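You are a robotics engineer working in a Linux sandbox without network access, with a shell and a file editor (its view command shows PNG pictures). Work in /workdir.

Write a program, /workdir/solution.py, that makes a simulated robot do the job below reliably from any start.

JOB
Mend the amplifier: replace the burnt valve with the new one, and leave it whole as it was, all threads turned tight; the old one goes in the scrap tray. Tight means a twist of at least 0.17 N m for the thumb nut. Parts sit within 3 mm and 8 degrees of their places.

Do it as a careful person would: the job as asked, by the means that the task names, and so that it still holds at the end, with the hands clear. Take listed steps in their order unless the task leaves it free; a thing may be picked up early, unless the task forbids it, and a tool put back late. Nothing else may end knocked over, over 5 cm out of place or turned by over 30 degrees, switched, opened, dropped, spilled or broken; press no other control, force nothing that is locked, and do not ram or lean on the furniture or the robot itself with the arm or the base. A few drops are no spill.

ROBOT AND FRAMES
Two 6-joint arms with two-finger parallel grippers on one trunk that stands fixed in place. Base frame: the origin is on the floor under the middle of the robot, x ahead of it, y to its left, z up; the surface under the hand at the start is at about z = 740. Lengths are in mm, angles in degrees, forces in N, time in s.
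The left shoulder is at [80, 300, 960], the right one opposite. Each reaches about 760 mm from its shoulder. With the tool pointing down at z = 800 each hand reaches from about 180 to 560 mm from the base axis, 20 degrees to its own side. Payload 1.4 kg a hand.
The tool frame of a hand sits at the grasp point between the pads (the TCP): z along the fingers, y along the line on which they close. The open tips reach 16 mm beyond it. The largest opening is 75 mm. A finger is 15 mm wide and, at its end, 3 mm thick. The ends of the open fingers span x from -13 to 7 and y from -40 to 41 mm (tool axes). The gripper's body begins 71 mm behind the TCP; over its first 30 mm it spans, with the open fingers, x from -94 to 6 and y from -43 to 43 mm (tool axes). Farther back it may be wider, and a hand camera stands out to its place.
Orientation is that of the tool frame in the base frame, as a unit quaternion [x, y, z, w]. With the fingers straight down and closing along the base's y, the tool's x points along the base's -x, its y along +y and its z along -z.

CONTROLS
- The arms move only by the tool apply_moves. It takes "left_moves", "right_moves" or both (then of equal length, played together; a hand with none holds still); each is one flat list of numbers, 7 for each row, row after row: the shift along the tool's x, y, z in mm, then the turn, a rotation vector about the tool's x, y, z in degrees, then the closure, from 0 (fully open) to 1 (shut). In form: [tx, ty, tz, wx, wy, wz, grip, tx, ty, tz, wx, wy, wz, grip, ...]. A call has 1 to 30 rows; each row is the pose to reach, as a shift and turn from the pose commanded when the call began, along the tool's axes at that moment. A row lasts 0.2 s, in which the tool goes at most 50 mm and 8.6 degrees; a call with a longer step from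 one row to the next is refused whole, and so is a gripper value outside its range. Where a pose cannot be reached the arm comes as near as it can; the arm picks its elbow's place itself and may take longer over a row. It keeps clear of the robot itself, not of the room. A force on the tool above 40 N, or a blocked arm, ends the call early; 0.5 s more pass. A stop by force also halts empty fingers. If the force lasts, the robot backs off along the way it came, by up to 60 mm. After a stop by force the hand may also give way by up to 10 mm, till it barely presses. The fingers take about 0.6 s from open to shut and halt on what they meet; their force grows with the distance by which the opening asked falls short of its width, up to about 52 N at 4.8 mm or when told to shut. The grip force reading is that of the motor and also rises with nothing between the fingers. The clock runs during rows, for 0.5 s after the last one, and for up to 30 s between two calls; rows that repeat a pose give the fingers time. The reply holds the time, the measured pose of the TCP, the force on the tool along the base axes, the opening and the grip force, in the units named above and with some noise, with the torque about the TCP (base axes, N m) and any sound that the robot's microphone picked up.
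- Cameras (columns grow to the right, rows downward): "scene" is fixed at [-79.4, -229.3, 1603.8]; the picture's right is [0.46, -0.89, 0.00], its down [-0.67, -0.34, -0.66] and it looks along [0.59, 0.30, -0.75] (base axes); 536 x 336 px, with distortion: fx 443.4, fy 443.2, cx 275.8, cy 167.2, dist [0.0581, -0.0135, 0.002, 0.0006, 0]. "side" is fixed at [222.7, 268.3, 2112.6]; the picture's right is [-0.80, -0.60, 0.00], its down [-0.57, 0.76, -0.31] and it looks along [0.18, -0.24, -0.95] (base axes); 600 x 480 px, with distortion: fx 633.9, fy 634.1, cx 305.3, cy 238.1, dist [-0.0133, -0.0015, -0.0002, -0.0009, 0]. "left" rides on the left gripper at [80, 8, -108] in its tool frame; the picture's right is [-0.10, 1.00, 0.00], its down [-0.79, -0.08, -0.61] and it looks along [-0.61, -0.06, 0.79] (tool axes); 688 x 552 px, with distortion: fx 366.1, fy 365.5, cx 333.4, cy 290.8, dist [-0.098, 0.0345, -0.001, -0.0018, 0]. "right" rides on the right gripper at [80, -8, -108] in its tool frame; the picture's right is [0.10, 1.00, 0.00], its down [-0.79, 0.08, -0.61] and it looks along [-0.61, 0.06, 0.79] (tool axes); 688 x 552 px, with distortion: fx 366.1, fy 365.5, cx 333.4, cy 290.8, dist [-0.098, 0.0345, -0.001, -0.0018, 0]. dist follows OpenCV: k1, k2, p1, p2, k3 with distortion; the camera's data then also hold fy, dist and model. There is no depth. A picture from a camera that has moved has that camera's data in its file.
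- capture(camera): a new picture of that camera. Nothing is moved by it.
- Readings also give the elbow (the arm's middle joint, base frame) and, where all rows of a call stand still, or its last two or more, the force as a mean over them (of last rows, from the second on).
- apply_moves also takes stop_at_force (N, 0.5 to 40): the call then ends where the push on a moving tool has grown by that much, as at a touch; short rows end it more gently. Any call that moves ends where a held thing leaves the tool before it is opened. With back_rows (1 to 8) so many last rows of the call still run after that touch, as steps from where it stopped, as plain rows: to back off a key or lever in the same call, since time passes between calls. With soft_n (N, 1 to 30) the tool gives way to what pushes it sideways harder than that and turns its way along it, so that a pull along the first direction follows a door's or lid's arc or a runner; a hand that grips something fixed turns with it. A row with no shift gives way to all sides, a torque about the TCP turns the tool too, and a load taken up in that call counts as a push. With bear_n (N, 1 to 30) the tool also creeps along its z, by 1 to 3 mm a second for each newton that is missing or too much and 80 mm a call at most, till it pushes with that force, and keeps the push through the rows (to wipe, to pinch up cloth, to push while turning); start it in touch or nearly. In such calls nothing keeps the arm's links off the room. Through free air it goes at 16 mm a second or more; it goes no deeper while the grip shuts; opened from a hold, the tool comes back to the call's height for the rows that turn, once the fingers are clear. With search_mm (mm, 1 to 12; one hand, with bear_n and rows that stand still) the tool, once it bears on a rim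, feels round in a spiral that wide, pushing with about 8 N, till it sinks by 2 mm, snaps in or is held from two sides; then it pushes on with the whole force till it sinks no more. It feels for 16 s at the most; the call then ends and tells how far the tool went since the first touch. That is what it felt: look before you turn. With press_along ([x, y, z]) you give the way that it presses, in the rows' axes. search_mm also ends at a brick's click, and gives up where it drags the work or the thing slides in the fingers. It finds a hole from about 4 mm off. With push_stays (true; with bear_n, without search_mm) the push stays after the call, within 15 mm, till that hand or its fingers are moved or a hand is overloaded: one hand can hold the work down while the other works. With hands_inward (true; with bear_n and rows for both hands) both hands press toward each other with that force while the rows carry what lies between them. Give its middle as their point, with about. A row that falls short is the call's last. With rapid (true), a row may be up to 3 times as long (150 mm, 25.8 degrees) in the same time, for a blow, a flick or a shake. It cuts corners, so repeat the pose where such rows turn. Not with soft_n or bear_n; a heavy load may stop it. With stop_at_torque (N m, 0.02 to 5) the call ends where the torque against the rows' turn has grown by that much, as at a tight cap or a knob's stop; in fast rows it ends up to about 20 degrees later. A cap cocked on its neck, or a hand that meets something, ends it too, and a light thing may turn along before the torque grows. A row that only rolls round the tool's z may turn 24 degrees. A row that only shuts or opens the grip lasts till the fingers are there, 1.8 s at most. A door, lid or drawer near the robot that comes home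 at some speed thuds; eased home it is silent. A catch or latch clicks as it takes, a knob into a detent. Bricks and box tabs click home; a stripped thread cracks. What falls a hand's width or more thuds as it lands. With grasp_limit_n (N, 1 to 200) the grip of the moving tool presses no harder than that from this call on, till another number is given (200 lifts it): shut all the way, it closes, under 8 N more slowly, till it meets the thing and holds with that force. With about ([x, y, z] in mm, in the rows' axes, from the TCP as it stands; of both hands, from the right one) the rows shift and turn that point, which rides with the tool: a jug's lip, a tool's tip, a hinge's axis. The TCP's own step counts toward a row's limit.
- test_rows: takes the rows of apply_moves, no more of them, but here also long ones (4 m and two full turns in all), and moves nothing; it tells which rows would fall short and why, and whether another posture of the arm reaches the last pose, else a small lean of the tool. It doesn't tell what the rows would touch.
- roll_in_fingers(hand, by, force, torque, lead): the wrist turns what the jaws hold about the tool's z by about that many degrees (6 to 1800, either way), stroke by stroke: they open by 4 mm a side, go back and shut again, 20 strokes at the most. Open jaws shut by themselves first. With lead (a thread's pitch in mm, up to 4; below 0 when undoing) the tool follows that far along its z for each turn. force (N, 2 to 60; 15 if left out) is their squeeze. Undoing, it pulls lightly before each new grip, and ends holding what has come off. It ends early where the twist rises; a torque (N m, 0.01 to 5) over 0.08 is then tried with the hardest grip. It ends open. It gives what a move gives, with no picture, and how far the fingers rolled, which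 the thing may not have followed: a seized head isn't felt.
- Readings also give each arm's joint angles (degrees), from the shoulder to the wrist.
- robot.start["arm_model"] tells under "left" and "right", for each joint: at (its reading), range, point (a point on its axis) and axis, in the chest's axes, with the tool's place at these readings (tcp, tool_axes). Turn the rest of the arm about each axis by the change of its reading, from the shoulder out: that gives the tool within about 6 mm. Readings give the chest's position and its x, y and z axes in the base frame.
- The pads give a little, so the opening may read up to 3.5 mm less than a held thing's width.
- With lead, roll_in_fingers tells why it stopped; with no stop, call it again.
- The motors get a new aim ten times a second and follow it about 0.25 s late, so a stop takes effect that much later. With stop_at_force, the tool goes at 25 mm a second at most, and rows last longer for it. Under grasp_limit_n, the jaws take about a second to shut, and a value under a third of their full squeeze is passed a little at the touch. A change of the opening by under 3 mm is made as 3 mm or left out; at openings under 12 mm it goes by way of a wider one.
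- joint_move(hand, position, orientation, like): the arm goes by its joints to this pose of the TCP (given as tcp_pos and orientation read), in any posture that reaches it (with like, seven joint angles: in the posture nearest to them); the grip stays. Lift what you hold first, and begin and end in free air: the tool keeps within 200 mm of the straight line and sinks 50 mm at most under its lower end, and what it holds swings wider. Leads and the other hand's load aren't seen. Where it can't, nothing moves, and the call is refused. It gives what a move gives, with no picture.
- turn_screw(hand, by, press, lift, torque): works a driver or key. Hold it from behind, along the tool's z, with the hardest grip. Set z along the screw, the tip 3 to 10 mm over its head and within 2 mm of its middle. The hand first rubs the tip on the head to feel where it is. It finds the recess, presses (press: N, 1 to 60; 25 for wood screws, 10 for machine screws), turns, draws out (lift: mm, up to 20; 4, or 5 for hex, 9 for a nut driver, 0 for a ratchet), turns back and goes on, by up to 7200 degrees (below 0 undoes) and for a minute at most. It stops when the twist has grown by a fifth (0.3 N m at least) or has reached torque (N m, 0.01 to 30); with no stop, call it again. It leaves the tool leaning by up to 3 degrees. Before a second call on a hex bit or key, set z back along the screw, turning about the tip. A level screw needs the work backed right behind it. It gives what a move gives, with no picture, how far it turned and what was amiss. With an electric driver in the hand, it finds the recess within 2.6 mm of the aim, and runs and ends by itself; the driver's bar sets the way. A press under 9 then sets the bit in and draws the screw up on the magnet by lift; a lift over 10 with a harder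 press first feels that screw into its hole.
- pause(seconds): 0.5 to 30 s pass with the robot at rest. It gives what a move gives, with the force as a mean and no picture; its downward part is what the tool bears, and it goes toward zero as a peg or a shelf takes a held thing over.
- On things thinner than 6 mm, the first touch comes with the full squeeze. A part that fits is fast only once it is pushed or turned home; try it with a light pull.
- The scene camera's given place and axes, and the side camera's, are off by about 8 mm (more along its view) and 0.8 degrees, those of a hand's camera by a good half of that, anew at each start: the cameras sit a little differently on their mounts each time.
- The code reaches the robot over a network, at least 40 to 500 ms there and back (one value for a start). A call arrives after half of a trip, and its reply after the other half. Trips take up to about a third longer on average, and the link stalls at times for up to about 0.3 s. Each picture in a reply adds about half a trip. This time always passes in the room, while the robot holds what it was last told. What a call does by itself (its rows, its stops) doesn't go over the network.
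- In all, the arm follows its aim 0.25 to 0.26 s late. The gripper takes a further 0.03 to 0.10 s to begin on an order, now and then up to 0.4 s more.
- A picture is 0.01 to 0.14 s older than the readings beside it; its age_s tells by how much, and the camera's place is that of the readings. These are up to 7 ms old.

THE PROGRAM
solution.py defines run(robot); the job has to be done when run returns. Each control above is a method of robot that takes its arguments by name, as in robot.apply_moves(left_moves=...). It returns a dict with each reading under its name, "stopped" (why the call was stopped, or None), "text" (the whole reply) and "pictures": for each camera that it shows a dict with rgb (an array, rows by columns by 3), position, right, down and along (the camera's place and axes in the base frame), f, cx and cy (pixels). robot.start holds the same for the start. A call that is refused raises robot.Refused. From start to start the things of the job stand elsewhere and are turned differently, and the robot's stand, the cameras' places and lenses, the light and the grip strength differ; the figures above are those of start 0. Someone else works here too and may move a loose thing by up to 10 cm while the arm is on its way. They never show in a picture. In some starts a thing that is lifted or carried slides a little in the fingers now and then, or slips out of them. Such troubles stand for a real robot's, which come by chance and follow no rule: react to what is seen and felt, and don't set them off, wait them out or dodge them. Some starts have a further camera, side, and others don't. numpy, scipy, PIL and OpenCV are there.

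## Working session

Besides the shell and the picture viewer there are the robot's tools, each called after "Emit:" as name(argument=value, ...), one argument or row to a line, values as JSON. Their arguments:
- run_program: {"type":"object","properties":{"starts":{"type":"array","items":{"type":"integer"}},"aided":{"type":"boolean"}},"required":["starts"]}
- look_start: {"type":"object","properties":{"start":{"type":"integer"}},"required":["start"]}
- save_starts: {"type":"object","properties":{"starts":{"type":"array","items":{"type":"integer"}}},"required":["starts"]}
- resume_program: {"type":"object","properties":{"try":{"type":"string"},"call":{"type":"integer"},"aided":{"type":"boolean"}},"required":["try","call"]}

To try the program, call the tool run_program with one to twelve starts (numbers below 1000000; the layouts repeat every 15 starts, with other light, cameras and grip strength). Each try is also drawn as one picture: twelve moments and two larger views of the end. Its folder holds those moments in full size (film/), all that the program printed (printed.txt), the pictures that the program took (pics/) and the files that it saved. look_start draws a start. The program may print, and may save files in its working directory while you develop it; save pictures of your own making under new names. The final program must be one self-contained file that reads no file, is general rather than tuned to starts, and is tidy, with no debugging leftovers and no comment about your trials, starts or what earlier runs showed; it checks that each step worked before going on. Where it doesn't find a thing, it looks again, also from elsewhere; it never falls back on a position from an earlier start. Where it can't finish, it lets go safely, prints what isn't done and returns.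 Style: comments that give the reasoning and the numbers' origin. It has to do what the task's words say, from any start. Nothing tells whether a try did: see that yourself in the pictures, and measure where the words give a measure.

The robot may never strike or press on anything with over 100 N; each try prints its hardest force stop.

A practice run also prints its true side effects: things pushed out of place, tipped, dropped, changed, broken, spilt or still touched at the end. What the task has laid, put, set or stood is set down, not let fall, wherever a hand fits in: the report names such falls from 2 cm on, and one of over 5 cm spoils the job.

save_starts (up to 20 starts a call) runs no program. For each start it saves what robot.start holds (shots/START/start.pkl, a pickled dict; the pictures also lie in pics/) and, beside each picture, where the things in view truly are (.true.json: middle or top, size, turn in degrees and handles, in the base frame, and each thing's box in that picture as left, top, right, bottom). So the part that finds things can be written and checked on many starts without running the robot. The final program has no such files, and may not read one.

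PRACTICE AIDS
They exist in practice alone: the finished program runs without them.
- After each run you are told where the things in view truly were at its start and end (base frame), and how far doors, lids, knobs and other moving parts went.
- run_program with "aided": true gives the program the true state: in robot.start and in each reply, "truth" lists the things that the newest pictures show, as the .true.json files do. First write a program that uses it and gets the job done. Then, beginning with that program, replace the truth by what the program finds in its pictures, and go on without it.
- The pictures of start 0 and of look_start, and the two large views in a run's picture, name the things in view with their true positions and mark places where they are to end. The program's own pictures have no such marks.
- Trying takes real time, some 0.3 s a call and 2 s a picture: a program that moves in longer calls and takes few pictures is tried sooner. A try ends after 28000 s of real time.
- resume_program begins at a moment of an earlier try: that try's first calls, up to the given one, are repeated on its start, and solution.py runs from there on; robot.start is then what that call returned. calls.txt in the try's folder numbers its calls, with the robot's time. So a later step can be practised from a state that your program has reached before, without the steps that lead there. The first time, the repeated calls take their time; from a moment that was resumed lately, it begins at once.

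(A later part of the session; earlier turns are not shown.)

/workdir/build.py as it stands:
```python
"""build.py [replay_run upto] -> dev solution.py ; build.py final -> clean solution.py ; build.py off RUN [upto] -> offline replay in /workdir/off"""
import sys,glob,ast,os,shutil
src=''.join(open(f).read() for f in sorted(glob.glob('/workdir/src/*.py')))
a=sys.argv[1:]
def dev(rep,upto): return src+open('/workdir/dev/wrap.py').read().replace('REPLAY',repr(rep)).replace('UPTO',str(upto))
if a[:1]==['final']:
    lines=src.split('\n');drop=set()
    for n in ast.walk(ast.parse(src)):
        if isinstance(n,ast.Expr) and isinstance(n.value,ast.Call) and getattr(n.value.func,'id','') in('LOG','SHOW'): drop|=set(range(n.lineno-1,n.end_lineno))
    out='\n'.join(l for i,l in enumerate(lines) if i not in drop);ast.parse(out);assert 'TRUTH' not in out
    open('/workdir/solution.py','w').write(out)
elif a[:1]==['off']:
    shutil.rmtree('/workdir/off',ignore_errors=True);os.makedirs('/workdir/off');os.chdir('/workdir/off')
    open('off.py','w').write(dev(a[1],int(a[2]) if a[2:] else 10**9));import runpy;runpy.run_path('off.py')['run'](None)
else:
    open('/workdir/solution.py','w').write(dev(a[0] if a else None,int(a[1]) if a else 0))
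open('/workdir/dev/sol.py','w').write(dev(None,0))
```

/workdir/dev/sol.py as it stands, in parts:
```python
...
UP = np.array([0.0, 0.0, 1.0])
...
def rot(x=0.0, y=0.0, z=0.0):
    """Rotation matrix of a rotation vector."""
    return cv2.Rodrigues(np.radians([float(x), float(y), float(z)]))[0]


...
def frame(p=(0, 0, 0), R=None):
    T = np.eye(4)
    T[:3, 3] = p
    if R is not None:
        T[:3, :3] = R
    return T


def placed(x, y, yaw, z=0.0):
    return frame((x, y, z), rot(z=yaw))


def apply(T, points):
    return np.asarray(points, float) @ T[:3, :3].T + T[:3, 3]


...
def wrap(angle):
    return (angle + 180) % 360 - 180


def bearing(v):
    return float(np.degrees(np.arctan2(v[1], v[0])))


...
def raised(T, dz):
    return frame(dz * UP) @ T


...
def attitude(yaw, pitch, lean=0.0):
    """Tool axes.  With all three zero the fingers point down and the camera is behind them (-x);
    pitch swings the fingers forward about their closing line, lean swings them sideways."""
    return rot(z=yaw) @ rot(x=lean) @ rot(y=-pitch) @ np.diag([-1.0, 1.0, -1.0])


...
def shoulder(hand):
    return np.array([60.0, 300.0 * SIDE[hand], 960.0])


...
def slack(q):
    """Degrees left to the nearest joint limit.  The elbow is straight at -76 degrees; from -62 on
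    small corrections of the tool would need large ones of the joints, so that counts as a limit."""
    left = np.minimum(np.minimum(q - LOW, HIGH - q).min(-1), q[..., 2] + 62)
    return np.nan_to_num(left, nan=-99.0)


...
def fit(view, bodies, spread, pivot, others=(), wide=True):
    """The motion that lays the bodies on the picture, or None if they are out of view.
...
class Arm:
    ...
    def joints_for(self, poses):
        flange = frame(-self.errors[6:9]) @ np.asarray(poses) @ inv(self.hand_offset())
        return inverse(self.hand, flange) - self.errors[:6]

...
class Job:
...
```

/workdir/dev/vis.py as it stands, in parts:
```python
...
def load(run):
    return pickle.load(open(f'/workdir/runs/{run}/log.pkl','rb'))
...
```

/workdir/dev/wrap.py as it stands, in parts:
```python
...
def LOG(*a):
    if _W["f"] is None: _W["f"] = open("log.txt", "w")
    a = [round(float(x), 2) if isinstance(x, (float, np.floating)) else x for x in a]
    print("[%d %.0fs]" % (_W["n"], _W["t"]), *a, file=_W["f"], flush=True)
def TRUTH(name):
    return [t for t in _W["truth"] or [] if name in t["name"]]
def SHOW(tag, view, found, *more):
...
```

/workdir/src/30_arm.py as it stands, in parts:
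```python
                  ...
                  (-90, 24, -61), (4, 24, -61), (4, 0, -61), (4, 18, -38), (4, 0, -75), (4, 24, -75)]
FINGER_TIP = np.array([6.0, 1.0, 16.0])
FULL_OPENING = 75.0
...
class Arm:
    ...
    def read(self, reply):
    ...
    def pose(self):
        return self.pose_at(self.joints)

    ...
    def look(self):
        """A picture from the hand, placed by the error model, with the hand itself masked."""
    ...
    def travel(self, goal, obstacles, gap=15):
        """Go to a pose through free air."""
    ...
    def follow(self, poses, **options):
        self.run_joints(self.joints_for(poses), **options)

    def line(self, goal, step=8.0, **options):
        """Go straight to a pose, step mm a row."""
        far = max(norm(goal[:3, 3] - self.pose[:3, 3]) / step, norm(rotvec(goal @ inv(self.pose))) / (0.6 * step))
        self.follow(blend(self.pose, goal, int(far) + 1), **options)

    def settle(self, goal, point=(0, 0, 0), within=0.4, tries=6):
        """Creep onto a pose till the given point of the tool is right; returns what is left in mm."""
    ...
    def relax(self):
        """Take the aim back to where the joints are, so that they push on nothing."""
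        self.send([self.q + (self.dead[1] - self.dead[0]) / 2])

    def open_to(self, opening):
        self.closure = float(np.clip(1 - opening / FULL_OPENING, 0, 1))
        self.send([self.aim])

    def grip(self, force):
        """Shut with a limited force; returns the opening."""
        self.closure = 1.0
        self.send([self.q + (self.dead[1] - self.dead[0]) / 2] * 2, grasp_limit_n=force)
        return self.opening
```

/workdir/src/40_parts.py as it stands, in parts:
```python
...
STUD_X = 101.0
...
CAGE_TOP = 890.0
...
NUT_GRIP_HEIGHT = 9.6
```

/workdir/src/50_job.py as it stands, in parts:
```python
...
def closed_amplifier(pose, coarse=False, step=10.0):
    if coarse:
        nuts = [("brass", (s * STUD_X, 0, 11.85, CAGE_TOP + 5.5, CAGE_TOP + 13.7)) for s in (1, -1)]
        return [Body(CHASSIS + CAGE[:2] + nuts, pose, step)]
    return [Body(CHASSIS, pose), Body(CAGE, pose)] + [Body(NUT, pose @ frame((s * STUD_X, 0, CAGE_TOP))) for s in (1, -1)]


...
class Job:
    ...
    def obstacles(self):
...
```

```bash
cd /workdir && cat src/40_parts.py src/50_job.py src/90_run.py; ls src dev runs shots v | head -150
```

```text
# ---------------------------------------------------------------- the parts
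# The amplifier's frame: origin on the floor under the middle socket, x to the right as one faces the
# knobs, y to the back.  All sizes were measured in hand-camera pictures.

DECK = 796.0
STUD_X = 101.0
CHASSIS = [("red", (-130, 130, -38, 102, 748, 794)), ("cream", (-122.5, 122.5, -38.5, -38, 751.5, 791)),
           ("dark", (-111, -33.3, 58, 86, DECK, 857.5)), ("dark", (40.3, 104, 58, 86, DECK, 845.5)),
           ("steel", (4, 72, 14.8, DECK, 846)),
           (None, (-102, -42, 46, 98, DECK, 850)), (None, (48, 96, 46, 98, DECK, 840)),
           (None, (0, 20, -53, -38, 765, 785)), (None, (48, 68, -53, -38, 765, 785))]
# The cage's frame is the amplifier's when it is in place.
CAGE_TOP = 890.0
CAGE = ([("dark", (-113, 113, -31, 31, DECK, CAGE_TOP)), (None, (-45, 45, -5.5, 5.5, CAGE_TOP, 924))]
        + [("slot", (s * x - 1.8, s * x + 1.8, -19, 19, CAGE_TOP, CAGE_TOP + 0.1))
           for s in (-1, 1) for x in (4, 12, 20, 28, 52, 60, 68, 76, 84)])
# A nut's frame is at the foot of its hub.
NUT = [("brass", (0, 0, 11.85, 5.5, 13.7))]
NUT_GRIP_HEIGHT = 9.6


# ---------------------------------------------------------------- finding the amplifier

def find_amplifier(view, slop):
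    """Pose and quality of the best fit of the closed amplifier anywhere in a picture.
    slop: how far (mm, degrees) the camera may be off."""
    # Its chassis is the only large dark red thing: try places round all such pixels, in all turns.
    f = view.features
    red = (f[..., 1] - 0.9 * f[..., 2] > 0.35) & (view.hidden == 0)
    red = cv2.morphologyEx(red.astype(np.uint8), cv2.MORPH_OPEN, np.ones((2, 2), np.uint8))
    if red.sum() < 10:
        return None, 0.0
    spots = view.at_height(np.argwhere(red)[:, ::-1], DECK - 10)[:, :2]
    cell, low = 7.0, np.array([100.0, -800.0])
    grid = np.histogram2d(*spots.T, bins=[low[0] + cell * np.arange(115), low[1] + cell * np.arange(230)])[0]
    grid = (grid > 0).astype(np.float32)
    tried = []
    for yaw in np.arange(0, 360, 6.0):
        # The share of red cells under the chassis picks the places that are worth scoring.
        corners = apply(placed(0, 0, yaw), [(-135, -43, 0), (135, -43, 0), (135, 107, 0), (-135, 107, 0)])
        kernel = cv2.fillConvexPoly(np.zeros((57, 57), np.float32), np.int32(corners[:, 1::-1] / cell + 28.5), 1)
        cover = cv2.filter2D(grid, -1, kernel, borderType=cv2.BORDER_CONSTANT)
        cells = np.argwhere(cover > max(0.4 * cover.max(), 5))
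        for block in np.unique(cells // 30, axis=0):
            places = low + cell * (cells[(cells // 30 == block).all(1)] + 0.5)
            middle = places.mean(0)
            outline = Outline(view, closed_amplifier(placed(*middle, yaw), coarse=True), border=100)
            if len(outline.points) > 20:
                pixels = view.project(outline.points + np.c_[places - middle, 0 * places[:, 0]][:, None])
                score = view.edge_score(pixels, outline.gradients(), 2) / np.sqrt(len(outline.points))
                tried.append((score.max(), *places[score.argmax()], yaw))
    best = None, 0.0
    for _, x, y, yaw in sorted(tried, reverse=True)[:8]:
        spread = [slop[0], slop[0], slop[0], slop[1], slop[1], 3]
        found = fit(view, closed_amplifier(placed(x, y, yaw), coarse=True, step=5), spread, (x, y, 830))
        if found and found.quality > best[1] and found.support > 25:
            best = found.motion @ placed(x, y, yaw), found.quality
    if best[0] is None:
        return best
    return placed(*apply(best[0], (0, 0, 830))[:2], bearing(best[0][:2, 0])), best[1]


def closed_amplifier(pose, coarse=False, step=10.0):
    if coarse:
        nuts = [("brass", (s * STUD_X, 0, 11.85, CAGE_TOP + 5.5, CAGE_TOP + 13.7)) for s in (1, -1)]
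        return [Body(CHASSIS + CAGE[:2] + nuts, pose, step)]
    return [Body(CHASSIS, pose), Body(CAGE, pose)] + [Body(NUT, pose @ frame((s * STUD_X, 0, CAGE_TOP))) for s in (1, -1)]


def finger_tips(arm, views):
    """The camera's place relative to the open fingers, or None.  In the mean of many pictures the
    background blurs to an even tone, and the two dark tips stand out."""
    grey = np.mean([view.rgb.mean(2) for view in views], 0).astype(np.float32)
    view = views[0]
    tips = [(FINGER_TIP + (0, FULL_OPENING / 2, 0)) * (1, side, 1) for side in (-1, 1)]
    pixels = []
    for u, v in view.project(apply(view.pose @ inv(arm.given_mount), tips)).astype(int):
        patch = cv2.resize(grey[v - 45:v + 55, u - 50:u + 50], None, fx=4, fy=4, interpolation=cv2.INTER_CUBIC)
        level = (np.percentile(patch[-40:], 10) + np.median(patch[:80])) / 2
        for _ in range(3):
            count, labels = cv2.connectedComponents((patch < level).astype(np.uint8))
            if count < 2:
                return None
            rows, columns = np.nonzero(labels == 1 + np.bincount(labels[-1], minlength=count)[1:].argmax())
            top = rows.min()
            middle = columns[rows < top + 12].mean()
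            if not (24 < top < 370 and 12 < middle < 388):
                return None
            c = int(middle)
            level = (np.median(patch[top - 20:top - 8, c - 12:c + 12]) + np.median(patch[top + 14:top + 28, c - 4:c + 4])) / 2
        pixels.append((u - 50 + (middle + 0.5) / 4 - 0.5, v - 45 + top / 4 - 0.5))
    rays = view.rays(pixels) @ view.pose[:3, :3] @ arm.given_mount[:3, :3].T
    a, b = rays * np.linalg.lstsq(np.c_[-rays[0], rays[1]], tips[1] - tips[0], rcond=None)[0][:, None]
    mount = frame((tips[0] + tips[1] - a - b) / 2, arm.given_mount[:3, :3])
    LOG("tips", pixels, b - a, mount[:3, 3] - arm.given_mount[:3, 3])
    if norm(b - a - tips[1] + tips[0]) < 1.6 and norm(mount[:3, 3] - arm.given_mount[:3, 3]) < 16:
        return mount
    return None


class Job:
    def __init__(self, robot):
        self.robot = robot
        self.arms = {hand: Arm(robot, hand) for hand in SIDE}
        self.arm = None
        self.amp = None

    # -- the room

    def obstacles(self):
        idle = next(arm for arm in self.arms.values() if arm is not self.arm)
        centres, radii = idle.spheres(idle.q)
        low, high = (centres[0] - radii[:, None]).min(0), (centres[0] + radii[:, None]).max(0)
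        return [(np.eye(4), np.c_[low, high].ravel()), (np.eye(4), (-150, 140, -450, 450, 0, 900)),
                (np.eye(4), (-120, 40, -60, 60, 0, 1800)),
                (self.amp, (-130, 130, -53, 102, TABLE, DECK)), (self.amp, (-111, 104, 46, 98, TABLE, 858)),
                (self.amp, (-113, 113, -31, 31, TABLE, 904)), (self.amp, (-45, 45, -6, 6, TABLE, 924)),
                (self.amp, (-400, 700, 200, 600, TABLE, 1020)), (self.amp, (-900, -370, -900, 600, 0, 2000))]

    # -- getting to know the place

    def find_work(self):
        for arm in self.arms.values():
            arm.line(raised(arm.pose, 985 - arm.pose[2, 3]), step=25, learn=False)
        found = []
        for camera in ("scene", "side"):
            if camera in self.robot.start["pictures"]:
                found.append(find_amplifier(View(self.robot.capture(camera=camera)["pictures"][camera]), (8, 0.8)))
        self.amp, quality = max(found, key=lambda f: f[1])
        LOG("amp", self.amp[:2, 3], bearing(self.amp[:2, 0]), [f[1] for f in found])
        self.arm = min(self.arms.values(), key=lambda arm: norm(shoulder(arm.hand)[:2] - self.amp[:2, 3]))

    def calibrate(self):
        """Learn the arm's errors and the amplifier's place together, from pictures in varied postures."""
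        arm, rough = self.arm, self.amp
        deviation = np.r_[arm.UNKNOWN, 15, 15, 3]
        # What no offset explains (flex and play) is about half a millimetre and 0.13 degrees.
        scatter = np.diag(np.array([0.5, 0.5, 0.6, 0.13, 0.13, 0.15]) ** 2)
        pivot = np.array([0, 0, 860.0])

        def seen_amp(q, x):
            return inv(arm.camera_pose(q, x[:15])) @ rough @ placed(*x[15:])

        def slopes(q, x):
            back = inv(seen_amp(q, x))
            return np.transpose([motion_of(back @ seen_amp(q, x + d), pivot) for d in 0.01 * np.eye(18)]) / 0.01

        x, covariance, sightings, views = np.zeros(18), np.diag(deviation ** 2), [], []
        rng = np.random.default_rng(0)
        for number in range(16):
            if len(sightings) >= 9 and (mount := finger_tips(arm, views)) is not None:
                arm.mount = mount
                return
            # Of some postures that show the amplifier above the fingers, take the one that tells most.
            poses = []
            for _ in range(500):
                out = bearing(self.amp[:2, 3] - shoulder(arm.hand)[:2])
                R = attitude(out + rng.uniform(-95, 95), rng.uniform(-5, 45), rng.uniform(-30, 30)) @ arm.mount[:3, :3]
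                ray = R @ (rng.uniform(-0.15, 0.15), rng.uniform(-0.45, -0.3), 1)
                eye = apply(self.amp, (rng.uniform(-40, 40), 15, 850)) - rng.uniform(190, 260) * ray
                poses.append(frame(eye, R) @ inv(arm.mount))
            qs, gap = arm.joints_for(poses), 30 if sightings else 55
            good = np.flatnonzero((arm.clearance(qs, self.obstacles()) > gap) & (slack(qs) > 5)
                                  & ((poses @ arm.mount)[:, 2, 3] > 960))[:25]
            gains = [np.linalg.slogdet((J := slopes(qs[i], x)) @ covariance @ J.T + scatter)[1]
                     - 0.002 * np.abs(qs[i] - arm.q).max() for i in good]
            arm.travel(poses[good[np.argmax(gains)]], self.obstacles(), gap - 5)
            view, q = arm.look(), arm.joints
            views.append(view)
            # Fit in the amplifier's frame, where the pose's uncertainty is known.
            view.pose = inv(seen_amp(q, x))
            J = slopes(q, x)
            spread = np.linalg.cholesky(J @ covariance @ J.T + 4 * scatter)
            found = fit(view, closed_amplifier(np.eye(4)), spread, pivot)
            LOG("cal", q.round(), found and (round(found.quality, 2), round(found.support), found.z))
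            SHOW("cal", view, found)
            if not found or found.quality < 0.3 or found.support < 60:
                continue
            sightings.append((q, seen_amp(q, x) @ found.motion, inv(inv(found.information + 1e-3 * np.eye(6)) + scatter)))
            for _ in range(3):
                H, g = np.diag(deviation ** -2.0), -x / deviation ** 2
                for q, seen, weight in sightings:
                    J, miss = slopes(q, x), motion_of(inv(seen_amp(q, x)) @ seen, pivot)
                    weight = weight / (1 + miss @ weight @ miss / 30) if len(sightings) > 3 else weight
                    H, g = H + J.T @ weight @ J, g + J.T @ weight @ miss
                covariance = inv(H)
                x = x + covariance @ g
            arm.errors, self.amp = x[:15], rough @ placed(*x[15:])
            LOG("   x", x, np.array([motion_of(inv(seen_amp(q, x)) @ seen, pivot) for q, seen, _ in sightings]).std(0))
        raise Trouble("could not measure the arm against the amplifier")


def run(robot):
    job = Job(robot)
    job.find_work()
    job.calibrate()
dev:
004_start0.pkl
004_start2.pkl
004_start3.pkl
__pycache__
ba.py
base.py
col.py
kin0.py
model0.py
mont.py
ortho.py
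poses3.pkl
poses3b.pkl
sol.py
summ.py
t1.py
t10.py
t2.py
t3.py
t4.py
t5.py
t6.py
t7.py
t8.py
t9.py
track.py
vis.py
wrap.py

runs:
002_start0
003_start0
004_start0
004_start2
004_start3
005_start0

shots:
0
1
10
11
12
13
14
2
3
4
5
6
7
8
9

src:
10_geometry.py
20_vision.py
30_arm.py
40_parts.py
50_job.py
90_run.py

v:
a.png
scenes.png
sides.png
```

```bash
cd /workdir && python3 build.py && echo ok
```

```text
ok
```

Emit:
run_program(
  starts=[0,3],
  aided=true,
)

```text
start 0: the program ran to its end; ended at 78 s after 42 calls; force stops 0; side effects: none; picture: runs/006_start0/film.png
truly, at the start (base frame, mm): valve cage middle [425.0, -170.0, 860.0], turned -135.0 degrees; preamp valve middle [467.0, -128.0, 821.0], turned -135.0 degrees; new valve middle [414.0, -79.0, 755.0], turned 144.0 degrees; rectifier valve middle [383.0, -213.0, 826.0], turned -135.0 degrees; thumb nut middle [496.0, -99.0, 897.0], turned -135.0 degrees; thumb nut middle [354.0, -242.0, 897.0], turned -135.0 degrees; burnt valve middle [425.0, -170.0, 831.0], turned -135.0 degrees; amp scrap top [660.0, -9.0, 744.0], turned 168.0 degrees; amplifier chassis middle [448.0, -193.0, 822.0], turned -135.0 degrees; amplifier tone knob middle [352.0, -180.0, 775.0], turned to -135.0 degrees (shut -135.0, open 135.0); red bar magnet middle [319.0, -401.0, 752.0], turned -135.0 degrees; blue bar magnet middle [349.0, -431.0, 752.0], turned -135.0 degrees; brass base plate middle [270.0, -352.0, 760.0], turned -135.0 degrees; amplifier volume knob middle [386.0, -146.0, 775.0], turned to -135.0 degrees (shut -135.0, open 135.0); bass pickup cover middle [395.0, -482.0, 750.0], turned -135.0 degrees; cream bobbin middle [163.0, -441.0, 746.0], turned -135.0 degrees
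truly, at the end (base frame, mm): valve cage middle [425.0, -170.0, 860.0], turned -135.0 degrees; preamp valve middle [467.0, -128.0, 821.0], turned -135.0 degrees; new valve middle [414.0, -79.0, 755.0], turned 144.0 degrees; rectifier valve middle [383.0, -213.0, 826.0], turned -135.0 degrees; thumb nut middle [496.0, -99.0, 897.0], turned -135.0 degrees; thumb nut middle [354.0, -242.0, 897.0], turned -135.0 degrees; burnt valve middle [425.0, -170.0, 831.0], turned -135.0 degrees; amp scrap top [660.0, -9.0, 744.0], turned 168.0 degrees; amplifier chassis middle [448.0, -193.0, 822.0], turned -135.0 degrees; amplifier volume knob middle [386.0, -146.0, 775.0], turned to -135.0 degrees (shut -135.0, open 135.0); amplifier tone knob middle [352.0, -180.0, 775.0], turned to -135.0 degrees (shut -135.0, open 135.0); leaflet middle [709.0, -285.0, 873.0], turned -124.0 degrees; brass base plate middle [270.0, -352.0, 760.0], turned -135.0 degrees; red bar magnet middle [319.0, -401.0, 752.0], turned -135.0 degrees; blue bar magnet middle [349.0, -431.0, 752.0], turned -135.0 degrees; scrap tray middle [660.0, -9.0, 753.0], turned 168.0 degrees
truly, parts that move: amplifier tone knob turns from -135 (shut) to 135 (open) degrees: -135 at the start, -135 to -135 on the way, -135 at the end; amplifier volume knob turns from -135 (shut) to 135 (open) degrees: -135 at the start, -135 to -135 on the way, -135 at the end
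Traceback (most recent call last):
  File "solution.py", line 970, in run
    try: _run(r)
         ~~~~^^^
  File "solution.py", line 918, in run
    job.calibrate()
    ~~~~~~~~~~~~~^^
  File "solution.py", line 912, in calibrate
    raise Trouble("could not measure the arm against the amplifier")
<run_path>.Trouble: could not measure the arm against the amplifier

start 3: the program ran to its end; ended at 60 s after 26 calls; force stops 0; side effects: none; picture: runs/006_start3/film.png
truly, at the start (base frame, mm): valve cage middle [471.0, 130.0, 860.0], turned -90.0 degrees; preamp valve middle [471.0, 190.0, 821.0], turned -90.0 degrees; new valve middle [363.0, 336.0, 755.0], turned -65.0 degrees; rectifier valve middle [471.0, 70.0, 826.0], turned -90.0 degrees; thumb nut middle [471.0, 231.0, 897.0], turned -90.0 degrees; thumb nut middle [471.0, 29.0, 897.0], turned -90.0 degrees; burnt valve middle [471.0, 130.0, 831.0], turned -90.0 degrees; amp scrap top [587.0, 348.0, 744.0], turned -104.0 degrees; black bobbin middle [477.0, -364.0, 746.0], turned -90.0 degrees; cream bobbin middle [477.0, -246.0, 746.0], turned -90.0 degrees; amplifier volume knob middle [426.0, 120.0, 775.0], turned to -135.0 degrees (shut -135.0, open 135.0); amplifier chassis middle [503.0, 130.0, 822.0], turned -90.0 degrees; scrap tray middle [587.0, 348.0, 753.0], turned -104.0 degrees; brass base plate middle [490.0, -108.0, 760.0], turned -90.0 degrees; amplifier tone knob middle [426.0, 72.0, 775.0], turned to -135.0 degrees (shut -135.0, open 135.0); red bar magnet middle [559.0, -108.0, 752.0], turned -90.0 degrees
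truly, at the end (base frame, mm): valve cage middle [471.0, 130.0, 860.0], turned -90.0 degrees; preamp valve middle [471.0, 190.0, 821.0], turned -90.0 degrees; new valve middle [363.0, 336.0, 755.0], turned -65.0 degrees; rectifier valve middle [471.0, 70.0, 826.0], turned -90.0 degrees; thumb nut middle [471.0, 231.0, 897.0], turned -90.0 degrees; thumb nut middle [471.0, 29.0, 897.0], turned -90.0 degrees; burnt valve middle [471.0, 130.0, 831.0], turned -90.0 degrees; amp scrap top [587.0, 348.0, 744.0], turned -104.0 degrees; amplifier chassis middle [503.0, 130.0, 822.0], turned -90.0 degrees; amplifier volume knob middle [426.0, 120.0, 775.0], turned to -135.0 degrees (shut -135.0, open 135.0); scrap tray middle [587.0, 348.0, 753.0], turned -104.0 degrees; cream bobbin middle [477.0, -246.0, 746.0], turned -90.0 degrees; black bobbin middle [477.0, -364.0, 746.0], turned -90.0 degrees; amplifier tone knob middle [426.0, 72.0, 775.0], turned to -135.0 degrees (shut -135.0, open 135.0); brass base plate middle [490.0, -108.0, 760.0], turned -90.0 degrees; red bar magnet middle [559.0, -108.0, 752.0], turned -90.0 degrees
truly, parts that move: amplifier volume knob turns from -135 (shut) to 135 (open) degrees: -135 at the start, -135 to -135 on the way, -135 at the end; amplifier tone knob turns from -135 (shut) to 135 (open) degrees: -135 at the start, -135 to -135 on the way, -135 at the end
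```

```bash
cd /workdir && cat runs/006_start0/log.txt | cut -c1-260; cat runs/006_start3/log.txt | cut -c1-260; ls runs/006_start0/dbg
```

```text
[4 4s] amp [ 447.66 -166.79] -134.37 [0.5058820277286551, 0.48311541996121343]
[8 17s] cal [  5.  35. -36.  81.  15.  -6.] (0.52, 223, array([ 0.88, -0.58,  0.68,  1.08,  1.67, -0.76]))
[8 17s]    x [  0.     0.81   0.29   0.79  -1.11   0.82   0.     0.    -0.68  -7.79  -0.06   2.45   0.02   0.16   0.02  24.   -15.16  -1.67] [0. 0. 0. 0. 0. 0.]
[10 21s] cal [ 29.  -0.  16.  53. -19.  98.] (0.46, 332, array([-0.75, -0.7 ,  1.42, -0.53,  0.2 , -0.72]))
[10 21s]    x [ -0.    -0.18   0.74   2.15  -0.99  -0.55   0.     0.    -2.45 -11.89   0.85   6.84   0.    -0.25  -0.02  26.87 -18.93  -0.53] [0.04 0.01 0.18 0.02 0.   0.12]
[12 25s] cal [ 46. -18.  43.  26. -27.  -6.] (0.53, 328, array([ 0.37, -0.27,  0.18,  0.05, -0.09, -0.96]))
[12 25s]    x [ -0.    -0.15   0.43   2.5   -0.97  -0.45   0.     0.    -1.5  -11.42  -0.29   8.7   -0.01  -0.35  -0.01  27.48 -19.02  -0.73] [0.09 0.04 0.1  0.04 0.04 0.16]
[15 29s] cal [-11.  -3.  23.  51.  36. -76.] (0.45, 314, array([ 0.35, -1.13, -0.62,  0.09, -0.12,  0.69]))
[15 29s]    x [ -0.    -0.03  -0.03   2.87  -0.88  -0.35   0.     0.    -2.98 -11.2   -0.46   8.31   0.06  -0.4   -0.01  27.31 -19.63  -0.77] [0.15 0.28 0.25 0.05 0.07 0.15]
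[18 34s] cal [ 52.  10.  19.  60. -47.  61.] (0.42, 286, array([ 0.6 , -0.74,  0.23, -0.6 , -0.3 ,  0.65]))
[18 34s]    x [ -0.    -0.11  -0.26   3.18  -0.9   -0.23   0.     0.    -4.56 -11.28  -0.27   8.22   0.13  -0.42  -0.01  27.63 -19.91  -0.87] [0.23 0.31 0.27 0.03 0.09 0.15]
[20 38s] cal [ 26.  23. -14.  76.  -5. -65.] (0.53, 273, array([-0.01, -0.03,  0.37, -0.85,  0.4 ,  0.58]))
[20 38s]    x [ -0.    -0.09  -0.23   3.12  -0.92  -0.2    0.     0.    -4.33 -11.38  -0.28   8.35   0.13  -0.38  -0.    27.5  -19.73  -0.86] [0.21 0.28 0.34 0.06 0.08 0.16]
[22 43s] cal [ 10.  23. -21.  82.   4.  68.] (0.61, 497, array([ 0.3 , -0.6 ,  0.65, -0.45, -0.47,  0.09]))
[22 43s]    x [ -0.    -0.05  -0.12   2.95  -0.94  -0.24   0.     0.    -3.69 -11.42  -0.22   8.48   0.09  -0.39  -0.01  27.25 -19.63  -0.81] [0.22 0.35 0.41 0.06 0.08 0.15]
[24 49s] cal [ -19.  -12.   30.   63.   41. -110.] (0.47, 310, array([ 0.31, -0.69, -1.02, -0.72, -0.35,  0.36]))
[24 49s]    x [ -0.     0.01  -0.21   2.95  -0.88  -0.28   0.     0.    -3.4  -11.39  -0.18   8.76   0.13  -0.38  -0.01  26.78 -19.68  -0.75] [0.29 0.35 0.46 0.08 0.08 0.14]
[26 51s] cal [  -1.  -22.   39.   45.   22. -100.] (0.44, 268, array([-0.29,  0.38,  0.02,  0.21,  0.22,  0.21]))
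[26 51s]    x [ -0.     0.01  -0.2    2.95  -0.88  -0.29   0.     0.    -3.48 -11.44  -0.18   8.62   0.11  -0.39  -0.01  26.83 -19.7   -0.73] [0.26 0.37 0.43 0.09 0.08 0.13]
[26 51s] tips [(np.float64(221.65557553956836), np.float64(225.5)), (np.float64(443.0043859649123), np.float64(244.25))] [ 0.14 77.    0.07] [-12.75   0.13  12.78]
[28 56s] cal [ 19.  26. -27.  81.  -5.  79.] (0.56, 511, array([ 0.31,  0.63, -0.02, -0.31, -0.38, -0.18]))
[28 56s]    x [ -0.     0.    -0.16   2.91  -0.89  -0.29   0.     0.    -3.23 -11.32  -0.24   8.71   0.1   -0.39  -0.01  26.87 -19.57  -0.73] [0.28 0.39 0.43 0.09 0.08 0.13]
[28 56s] tips [(np.float64(221.65557553956836), np.float64(225.5)), (np.float64(442.99186390532543), np.float64(244.25))] [ 0.14 77.    0.07] [-12.75   0.13  12.77]
[30 59s] cal [ 42.  21.  -5.  72. -34. 107.] (0.38, 298, array([-0.41,  0.23,  0.74, -0.14, -0.18, -0.68]))
[30 59s]    x [ -0.     0.03  -0.12   2.84  -0.88  -0.29   0.     0.    -2.97 -11.32  -0.32   8.8    0.09  -0.39  -0.01  26.69 -19.47  -0.75] [0.3  0.37 0.47 0.08 0.07 0.13]
[30 59s] tips [(np.float64(221.65557553956836), np.float64(225.5)), (np.float64(443.0063056379822), np.float64(244.25))] [ 0.14 77.    0.07] [-12.75   0.13  12.78]
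[33 64s] cal [-15. -23.  46.  35.  26.  17.] (0.43, 318, array([ 0.34, -0.05, -0.75,  0.01, -0.37,  0.67]))
[33 64s]    x [ -0.     0.07  -0.17   2.85  -0.87  -0.3    0.     0.    -2.67 -11.24  -0.26   9.03   0.08  -0.41  -0.01  26.48 -19.47  -0.71] [0.32 0.35 0.46 0.09 0.07 0.14]
[33 64s] tips [(np.float64(221.64368327402136), np.float64(225.5)), (np.float64(442.8881964809384), np.float64(244.25))] [ 0.13 77.    0.07] [-12.72   0.15  12.72]
[35 66s] cal [-19. -24.  49.  33.  40. -10.] (0.39, 232, array([ 0.25, -0.24, -0.31,  0.54, -0.23,  0.58]))
[35 66s]    x [ -0.     0.1   -0.21   2.87  -0.86  -0.29   0.     0.    -2.64 -11.23  -0.25   9.09   0.07  -0.42  -0.01  26.42 -19.49  -0.71] [0.31 0.34 0.43 0.11 0.08 0.14]
[35 66s] tips [(np.float64(221.58333333333334), np.float64(225.5)), (np.float64(442.902205882353), np.float64(244.25))] [ 0.14 77.    0.07] [-12.74   0.16  12.76]
[38 71s] cal [ 45.  16.   2.  77. -37.  85.] (0.39, 352, array([ 1.64,  0.05,  0.13, -0.05, -0.83,  0.42]))
[38 71s]    x [ -0.     0.07  -0.29   2.97  -0.87  -0.26   0.     0.    -3.38 -11.27  -0.2    8.81   0.07  -0.42  -0.01  26.61 -19.51  -0.72] [0.5  0.34 0.44 0.1  0.09 0.14]
[38 71s] tips [(np.float64(221.80796529968455), np.float64(225.5)), (np.float64(442.90808823529414), np.float64(244.25))] [ 0.13 77.    0.07] [-12.68   0.11  12.65]
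[40 73s] cal [ 53.  26.  -8.  73. -46.  71.] (0.41, 310, array([-0.83, -0.03,  0.59, -0.21,  0.47,  0.13]))
[40 73s]    x [ -0.     0.1   -0.26   2.92  -0.86  -0.28   0.     0.    -3.06 -11.21  -0.19   8.92   0.07  -0.42  -0.01  26.46 -19.55  -0.71] [0.53 0.32 0.42 0.1  0.09 0.14]
[40 73s] tips [(np.float64(221.73403426791276), np.float64(225.5)), (np.float64(442.931784660767), np.float64(244.25))] [ 0.13 77.    0.07] [-12.71   0.12  12.7 ]
[42 78s] cal [ 25.  25. -20.  78.  -1. -83.] (0.55, 325, array([ 0.  ,  0.19, -0.11, -0.6 , -0.11,  0.18]))
[42 78s]    x [ -0.     0.09  -0.26   2.92  -0.86  -0.27   0.     0.    -3.1  -11.26  -0.18   8.92   0.08  -0.41  -0.01  26.45 -19.5   -0.71] [0.51 0.31 0.42 0.1  0.09 0.13]
[42 78s] Traceback (most recent call last):
  File "solution.py", line 970, in run
    try: _run(r)
         ~~~~^^^
  File "solution.py", line 918, in run
    job.calibrate()
    ~~~~~~~~~~~~~^^
  File "solution.py", line 912, in calibrate
    raise Trouble("could not measure the arm against the amplifier")
<run_path>.Trouble: could not measure the arm against the amplifier

[42 78s] real time 39.95
[4 4s] amp [466.69 118.12] -90.08 [0.43022473853751075, 0.2928560939386998]
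[7 14s] cal [ -8.  26. -19.  67. -17. -21.] (0.47, 422, array([-0.73,  0.41,  0.11,  0.2 ,  0.29,  0.08]))
[7 14s]    x [-0.    0.14  0.13  0.85 -2.15 -0.45 -0.   -0.   -0.34  0.79 -0.97  0.98  0.04  0.03 -0.01 -4.93  1.46  0.19] [0. 0. 0. 0. 0. 0.]
[9 18s] cal [-21.   3.  21.  26. -13.  62.] (0.54, 279, array([ 0.25, -0.36,  0.74,  0.08, -0.69,  1.04]))
[9 18s]    x [ 0.    0.22  0.15  1.79 -2.75  1.91  0.   -0.    0.25  2.12 -1.22  0.67  0.09 -0.24  0.06 -4.47 -6.37 -1.96] [0.03 0.   0.01 0.04 0.02 0.12]
[11 24s] cal [-35.  30. -24.  80.  35. -70.] (0.49, 384, array([ 0.08, -0.24,  0.01, -1.58,  0.68, -0.09]))
[11 24s]    x [ 0.   -0.03 -0.03  1.76 -2.46  1.14  0.   -0.   -1.22  2.26 -0.76  2.18  0.25 -0.04  0.03 -4.37 -4.3  -1.21] [0.05 0.32 0.38 0.09 0.08 0.14]
[13 28s] cal [-45.  47. -46.  79.  29.  24.] (0.5, 256, array([-0.31, -0.08,  1.15, -0.58, -0.45,  0.87]))
[13 28s]    x [ 0.    0.16  0.02  1.51 -2.47  1.08  0.   -0.    0.14  2.24 -0.87  2.53  0.16 -0.04  0.03 -3.99 -3.47 -1.08] [0.15 0.31 0.64 0.08 0.1  0.17]
[15 33s] cal [-14.  -6.  36.  24.   1. -50.] (0.4, 346, array([ 1.29,  0.77,  0.3 ,  0.35,  0.57, -0.33]))
[15 33s]    x [ 0.    0.14  0.36  1.19 -2.49  0.97  0.   -0.    1.05  2.05 -0.39  2.21  0.15 -0.01  0.03 -3.88 -3.39 -1.  ] [0.46 0.26 0.68 0.06 0.12 0.16]
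[18 40s] cal [  3.  28. -17.  72. -43.  98.] (0.56, 325, array([-0.26, -0.67, -0.73,  0.57, -0.06,  0.04]))
[18 40s]    x [ 0.    0.12  0.39  1.21 -2.54  0.9   0.   -0.    1.11  2.09 -0.17  2.06  0.11 -0.04  0.03 -3.94 -3.81 -0.94] [0.43 0.23 0.65 0.08 0.13 0.14]
[21 47s] cal [ -37.   13.   10.   49.   34. -107.] (0.48, 304, array([-0.05,  0.37,  0.65, -0.45,  0.06,  0.18]))
[21 47s]    x [ 0.    0.09  0.38  1.24 -2.54  0.89  0.   -0.    0.61  2.03  0.03  1.93  0.13 -0.03  0.02 -4.03 -3.82 -0.92] [0.41 0.18 0.69 0.07 0.13 0.13]
[24 55s] cal [ -1.  29. -16.  72. -43. 110.] (0.54, 305, array([ 0.49, -0.72, -0.61, -0.02, -0.56,  0.  ]))
[24 55s]    x [ 0.    0.06  0.36  1.29 -2.54  0.89  0.   -0.    0.25  2.02  0.13  1.67  0.14 -0.01  0.02 -4.09 -4.09 -0.93] [0.42 0.24 0.69 0.07 0.11 0.13]
[26 60s] cal [ 13.  14.  13.  42. -40.  19.] (0.34, 294, array([-0.04, -0.63, -0.38, -0.24,  0.54, -0.44]))
[26 60s]    x [ 0.    0.06  0.23  1.43 -2.57  0.9   0.   -0.   -0.47  1.97  0.16  1.5   0.16 -0.05  0.02 -4.07 -4.28 -0.97] [0.41 0.28 0.6  0.07 0.14 0.12]
[26 60s] tips [(np.float64(236.0218120805369), np.float64(263.0)), (np.float64(434.6215986394558), np.float64(247.5))] [-0.18 77.   -0.11] [ 0.45 -0.28  4.81]
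[26 60s] real time 26.4
0008_001_cal.jpg
0010_002_cal.jpg
0012_003_cal.jpg
0015_004_cal.jpg
0018_005_cal.jpg
0020_006_cal.jpg
0022_007_cal.jpg
0024_008_cal.jpg
0026_009_cal.jpg
0028_010_cal.jpg
0030_011_cal.jpg
0033_012_cal.jpg
0035_013_cal.jpg
0038_014_cal.jpg
0040_015_cal.jpg
0042_016_cal.jpg
```

```bash
cd /workdir
cat dev/t10.py | head -40; python3 - <<'E'
import json,glob
print(open(glob.glob('/workdir/shots/0/*side*.true.json')[0] if glob.glob('/workdir/shots/0/*side*.true.json') else glob.glob('/workdir/shots/0/pics/*side*.true.json')[0]).read()[:3500])
E
```

```text
from sol import *
import pickle,json,glob,time
for s in range(15):
    st=pickle.load(open(f'/workdir/shots/{s}/start.pkl','rb'))
    th=[t for f in glob.glob(f'/workdir/shots/{s}/pics/*.true.json') for t in json.load(open(f))['things'] if t['name']=='valve cage'][0];o=[]
    for c in('scene','side'):
        t=time.time();A,q=find_amplifier(View(st['pictures'][c]),(8,.8))
        o+=[c,None if A is None else np.r_[A[:2,3]-th['centre'][:2],wrap(bearing(A[:2,0])-th['yaw'])].round(),round(q,2),round(time.time()-t,1)]
    print(s,*o)
{"time_s": 0.0, "things": [{"name": "valve cage", "centre": [425.0, -170.0, 860.0], "size": [226.0, 62.0, 128.0], "yaw": -135.0, "tilt": 0, "foot_top_z": [796.0, 924.0], "handles": [[425.0, -170.0, 918.0]], "box": [301, 190, 414, 245]}, {"name": "preamp valve", "centre": [467.0, -128.0, 821.0], "size": [32.0, 32.0, 72.0], "yaw": -135.0, "tilt": 0, "foot_top_z": [785.0, 857.0], "box": [321, 214, 335, 236]}, {"name": "new valve", "centre": [414.0, -79.0, 755.0], "size": [32.0, 32.0, 92.0], "yaw": 144.0, "tilt": 92, "foot_top_z": [735.0, 775.0], "box": [313, 257, 354, 275]}, {"name": "rectifier valve", "centre": [383.0, -213.0, 826.0], "size": [32.0, 32.0, 82.0], "yaw": -135.0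, "tilt": 0, "foot_top_z": [785.0, 867.0], "box": [375, 205, 391, 228]}, {"name": "thumb nut", "centre": [496.0, -99.0, 897.0], "size": [24.0, 23.0, 14.0], "yaw": -135.0, "tilt": 0, "foot_top_z": [890.0, 904.0], "box": [303, 210, 315, 222]}, {"name": "thumb nut", "centre": [354.0, -242.0, 897.0], "size": [24.0, 23.0, 14.0], "yaw": -135.0, "tilt": 0, "foot_top_z": [890.0, 904.0], "box": [400, 196, 412, 209]}, {"name": "burnt valve", "centre": [425.0, -170.0, 831.0], "size": [32.0, 32.0, 92.0], "yaw": -135.0, "tilt": 0, "foot_top_z": [785.0, 877.0], "box": [348, 208, 363, 232]}, {"name": "amp scrap", "top": [660.0, -9.0, 744.0], "size": [79.0, 124.0], "yaw": 168.0}, {"name": "amplifier chassis", "centre": [448.0, -193.0, 822.0], "size": [260.0, 140.0, 165.0], "yaw": -135.0, "tilt": 0, "foot_top_z": [740.0, 905.0], "box": [290, 175, 414, 256]}, {"name": "amplifier tone knob", "centre": [352.0, -180.0, 775.0], "moves": "turns", "axis": [0.71, -0.71, 0.0], "pivot": [357.0, -184.0, 775.0], "now": -135.0, "shut_open": [-135.0, 135.0], "box": [378, 240, 387, 249]}, {"name": "red bar magnet", "centre": [319.0, -401.0, 752.0], "size": [72.0, 12.0, 6.0], "yaw": -135.0, "tilt": 0, "foot_top_z": [749.0, 755.0], "box": [432, 179, 463, 188]}, {"name": "blue bar magnet", "centre": [349.0, -431.0, 752.0], "size": [72.0, 12.0, 6.0], "yaw": -135.0, "tilt": 0, "foot_top_z": [749.0, 755.0], "box": [427, 164, 445, 171]}, {"name": "brass base plate", "centre": [270.0, -352.0, 760.0], "size": [114.0, 50.0, 16.0], "yaw": -135.0, "tilt": 0, "foot_top_z": [752.0, 768.0], "box": [429, 197, 478, 223]}, {"name": "amplifier volume knob", "centre": [386.0, -146.0, 775.0], "moves": "turns", "axis": [0.71, -0.71, 0.0], "pivot": [390.0, -150.0, 775.0], "now": -135.0, "shut_open": [-135.0, 135.0], "box": [357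, 243, 366, 251]}, {"name": "bass pickup cover", "centre": [395.0, -482.0, 750.0], "size": [91.0, 48.0, 21.0], "yaw": -135.0, "tilt": 0, "foot_top_z": [740.0, 761.0], "box": [421, 130, 460, 153]}, {"name": "cream bobbin", "centre": [163.0, -441.0, 746.0], "size": [86.0, 21.0, 12.0], "yaw": -135.0, "tilt": 0, "foot_top_z": [740.0, 752.0], "box": [493, 202, 518, 215]}]}
```

```bash
cd /workdir && cat > dev/lay.py <<'E'
from sol import *
import pickle,json,glob,time
class Fake:
    def __init__(s,st): s.start=st
def layout(s):
    st=pickle.load(open(f'/workdir/shots/{s}/start.pkl','rb'))
    th={}
    for f in glob.glob(f'/workdir/shots/{s}/pics/*.true.json'):
        for t in json.load(open(f))['things']: th[t['name']]=t
    c=th['valve cage'];job=Job(Fake(st));job.amp=placed(*c['centre'][:2],c['yaw'])
    job.arm=min(job.arms.values(), key=lambda arm: norm(shoulder(arm.hand)[:2] - job.amp[:2, 3]))
    return job,th
def ranges(ok,vals):
    o=[];a=None
    for v,k in zip(list(vals)+[None],list(ok)+[False]):
        if k and a is None:a=v
        if not k and a is not None:o.append((int(a),int(p)));a=None
        p=v
    return o
E
cat > dev/t11.py <<'E'
from lay import *
for s in (0,2,9,3,4,5,12):
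    job,th=layout(s);arm=job.arm
    for sx in(-1,1):
        c=apply(job.amp,(sx*101,0,899.6));out=bearing(c[:2]-shoulder(arm.hand)[:2]);o=[]
        for pitch in(0,10,15,20,25):
            ys=np.arange(-180,180,5)
            P=[frame(c-attitude(out+y,pitch)@(0,0,10),attitude(out+y,pitch)) for y in ys]
            o+=[pitch,ranges(slack(arm.joints_for(P))>4,ys)]
        print(s,arm.hand,sx,round(norm(c[:2]-shoulder(arm.hand)[:2])),*o)
E
cd dev && python3 t11.py
```

```text
0 right -1 481 0 [(-115, -90), (90, 115)] 10 [(-85, 85)] 15 [(-85, 85)] 20 [(-85, 85)] 25 [(-85, 85)]
0 right 1 299 0 [(-120, 120)] 10 [(-115, 115)] 15 [(-110, 110)] 20 [(-105, 105)] 25 [(-105, 105)]
2 right -1 500 0 [(-115, -115), (115, 115)] 10 [] 15 [(-65, 65)] 20 [(-75, 75)] 25 [(-75, 75)]
2 right 1 329 0 [(-120, 120)] 10 [(-115, 115)] 15 [(-110, 110)] 20 [(-105, 105)] 25 [(-105, 105)]
9 right -1 455 0 [(-115, -55), (55, 115)] 10 [(-115, 115)] 15 [(-105, 105)] 20 [(-100, 100)] 25 [(-95, 95)]
9 right 1 294 0 [(-120, 120)] 10 [(-115, 115)] 15 [(-110, 110)] 20 [(-105, 105)] 25 [(-105, 105)]
3 left -1 417 0 [(-115, 115)] 10 [(-115, 115)] 15 [(-110, 110)] 20 [(-110, 110)] 25 [(-105, 105)]
3 left 1 492 0 [(-115, -105), (105, 115)] 10 [] 15 [(-75, 75)] 20 [(-80, 80)] 25 [(-80, 80)]
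4 left -1 412 0 [(-115, 115)] 10 [(-115, 115)] 15 [(-110, 110)] 20 [(-110, 110)] 25 [(-105, 105)]
4 left 1 445 0 [(-115, -35), (35, 115)] 10 [(-115, 115)] 15 [(-110, 110)] 20 [(-105, 105)] 25 [(-95, 95)]
5 left -1 417 0 [(-115, 115)] 10 [(-115, 115)] 15 [(-110, 110)] 20 [(-110, 110)] 25 [(-105, 105)]
5 left 1 492 0 [(-115, -105), (105, 115)] 10 [] 15 [(-75, 75)] 20 [(-80, 80)] 25 [(-80, 80)]
12 left -1 361 0 [(-120, 120)] 10 [(-115, 115)] 15 [(-110, 110)] 20 [(-105, 105)] 25 [(-105, 105)]
12 left 1 423 0 [(-115, 115)] 10 [(-115, 115)] 15 [(-110, 110)] 20 [(-110, 110)] 25 [(-105, 105)]
```

```bash
cd /workdir && python3 - <<'E'
import re
s=open('src/50_job.py').read()
s=s.replace("tips = [(FINGER_TIP + (0, FULL_OPENING / 2, 0)) * (1, side, 1) for side in (-1, 1)]","tips = [(FINGER_TIP + (0, FULL_OPENING / 2, 0)) * (1, side, 1) for side in (-1, 1)]")
s=s.replace("""    LOG("tips", pixels, b - a, mount[:3, 3] - arm.given_mount[:3, 3])
    if norm(b - a - tips[1] + tips[0]) < 1.6 and norm(mount[:3, 3] - arm.given_mount[:3, 3]) < 16:""","""    LOG("tips", np.array(pixels).ravel(), b - a, mount[:3, 3] - arm.given_mount[:3, 3], mount[:3, 3] - (frame(arm.errors[9:12], rot(*arm.errors[12:])) @ arm.given_mount)[:3, 3])
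    if norm(b - a - tips[1] + tips[0]) < 1.6 and norm(mount[:3, 3] - arm.given_mount[:3, 3]) < 30:""")
open('src/50_job.py','w').write(s)
s=open('src/30_arm.py').read()
s=s.replace("FINGER_TIP = np.array([6.0, 1.0, 16.0])","FINGER_TIP = np.array([6.0, 1.8, 16.0])")
open('src/30_arm.py','w').write(s)
E
cat > src/60_nuts.py <<'E'

    def nut_test(self, side):
        arm = self.arm
        G = np.array([-0.5, 0, 10])
        centre = apply(self.amp, (side * STUD_X, 0, CAGE_TOP + NUT_GRIP_HEIGHT))
        out = bearing(centre[:2] - shoulder(arm.hand)[:2])

        def hold(yaw, dz=0.0):
            R = attitude(out + yaw, 20)
            return frame(centre + dz * UP - R @ G, R)

        def state(tag):
            LOG(tag, apply(arm.pose, G) - centre, "yaw", wrap(bearing(arm.pose[:2, 1]) - 90 - out), "open", arm.opening, arm.reply[arm.hand + "_grasp_force"],
                "F", arm.reply[arm.hand + "_contact_force"], "T", arm.reply[arm.hand + "_wrist_torque"], "aim-q", arm.aim - arm.q)

        arm.travel(hold(-60, 40), self.obstacles())
        arm.open_to(40)
        view = arm.look()
        bodies = closed_amplifier(self.amp)
        found = fit(view, bodies[1:], [1, 1, 1, 0.2, 0.2, 0.2], centre, bodies[:1])
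        SHOW("hover", view, found)
        LOG("hover", found.quality, apply(found.motion, centre) - centre)
        centre = apply(found.motion, centre)
        for stroke in range(14):
            arm.line(hold(-60), step=5)
            state("down")
            LOG("settle", arm.settle(hold(-60), G))
            state("settled")
            arm.grip(25)
            state("gripped")
            if stroke == 0:
                SHOW("grip", arm.look(), None)
            arm.follow([hold(y) for y in np.linspace(-60, 60, 17)[1:]], learn=False)
            state("turned")
            arm.line(raised(arm.pose, 4), step=2, learn=False)
            state("pulled")
            view = arm.look()
            SHOW("turned", view, None)
            LOG([(t["centre"], t["yaw"], t["tilt"]) for t in TRUTH("nut")])
            if (apply(arm.pose, G) - centre)[2] > 3.3:
                arm.line(raised(arm.pose, 20), step=2, learn=False)
                state("pulled more")
                SHOW("off", arm.look(), None)
                LOG([(t["centre"], t["yaw"], t["tilt"]) for t in TRUTH("nut")])
                break
            arm.relax()
            centre[2] = apply(arm.pose, G)[2]
            arm.open_to(36)
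            arm.follow([hold(y, 3) for y in np.linspace(60, -60, 17)[1:]])
E
cat >> src/90_run.py <<'E'
    job.nut_test(-1)
E
python3 build.py
```

```text
(no output)
```

Emit:
run_program(
  starts=[0],
  aided=true,
)

```text
start 0: the program ran to its end; ended at 306 s after 215 calls; force stops 0; side effects: none; picture: runs/007_start0/film.png
truly, at the start (base frame, mm): valve cage middle [425.0, -170.0, 860.0], turned -135.0 degrees; preamp valve middle [467.0, -128.0, 821.0], turned -135.0 degrees; new valve middle [414.0, -79.0, 755.0], turned 144.0 degrees; rectifier valve middle [383.0, -213.0, 826.0], turned -135.0 degrees; thumb nut middle [496.0, -99.0, 897.0], turned -135.0 degrees; thumb nut middle [354.0, -242.0, 897.0], turned -135.0 degrees; burnt valve middle [425.0, -170.0, 831.0], turned -135.0 degrees; amp scrap top [660.0, -9.0, 744.0], turned 168.0 degrees; amplifier chassis middle [448.0, -193.0, 822.0], turned -135.0 degrees; amplifier tone knob middle [352.0, -180.0, 775.0], turned to -135.0 degrees (shut -135.0, open 135.0); red bar magnet middle [319.0, -401.0, 752.0], turned -135.0 degrees; blue bar magnet middle [349.0, -431.0, 752.0], turned -135.0 degrees; brass base plate middle [270.0, -352.0, 760.0], turned -135.0 degrees; amplifier volume knob middle [386.0, -146.0, 775.0], turned to -135.0 degrees (shut -135.0, open 135.0); bass pickup cover middle [395.0, -482.0, 750.0], turned -135.0 degrees; cream bobbin middle [163.0, -441.0, 746.0], turned -135.0 degrees
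truly, at the end (base frame, mm): valve cage middle [425.0, -170.0, 860.0], turned -135.0 degrees; preamp valve middle [467.0, -128.0, 821.0], turned -135.0 degrees; new valve middle [414.0, -79.0, 755.0], turned 144.0 degrees; rectifier valve middle [383.0, -213.0, 826.0], turned -135.0 degrees; thumb nut middle [496.0, -99.0, 901.0], turned 96.0 degrees; thumb nut middle [354.0, -242.0, 897.0], turned -135.0 degrees; burnt valve middle [425.0, -170.0, 831.0], turned -135.0 degrees; amp scrap top [660.0, -9.0, 744.0], turned 168.0 degrees; amplifier chassis middle [448.0, -193.0, 822.0], turned -135.0 degrees; amplifier volume knob middle [386.0, -146.0, 775.0], turned to -135.0 degrees (shut -135.0, open 135.0); amplifier tone knob middle [352.0, -180.0, 775.0], turned to -135.0 degrees (shut -135.0, open 135.0); scrap tray middle [660.0, -9.0, 753.0], turned 168.0 degrees; leaflet middle [709.0, -285.0, 873.0], turned -124.0 degrees; brass base plate middle [270.0, -352.0, 760.0], turned -135.0 degrees; red bar magnet middle [319.0, -401.0, 752.0], turned -135.0 degrees; blue bar magnet middle [349.0, -431.0, 752.0], turned -135.0 degrees
truly, parts that move: amplifier tone knob turns from -135 (shut) to 135 (open) degrees: -135 at the start, -135 to -135 on the way, -135 at the end; amplifier volume knob turns from -135 (shut) to 135 (open) degrees: -135 at the start, -135 to -135 on the way, -135 at the end
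```

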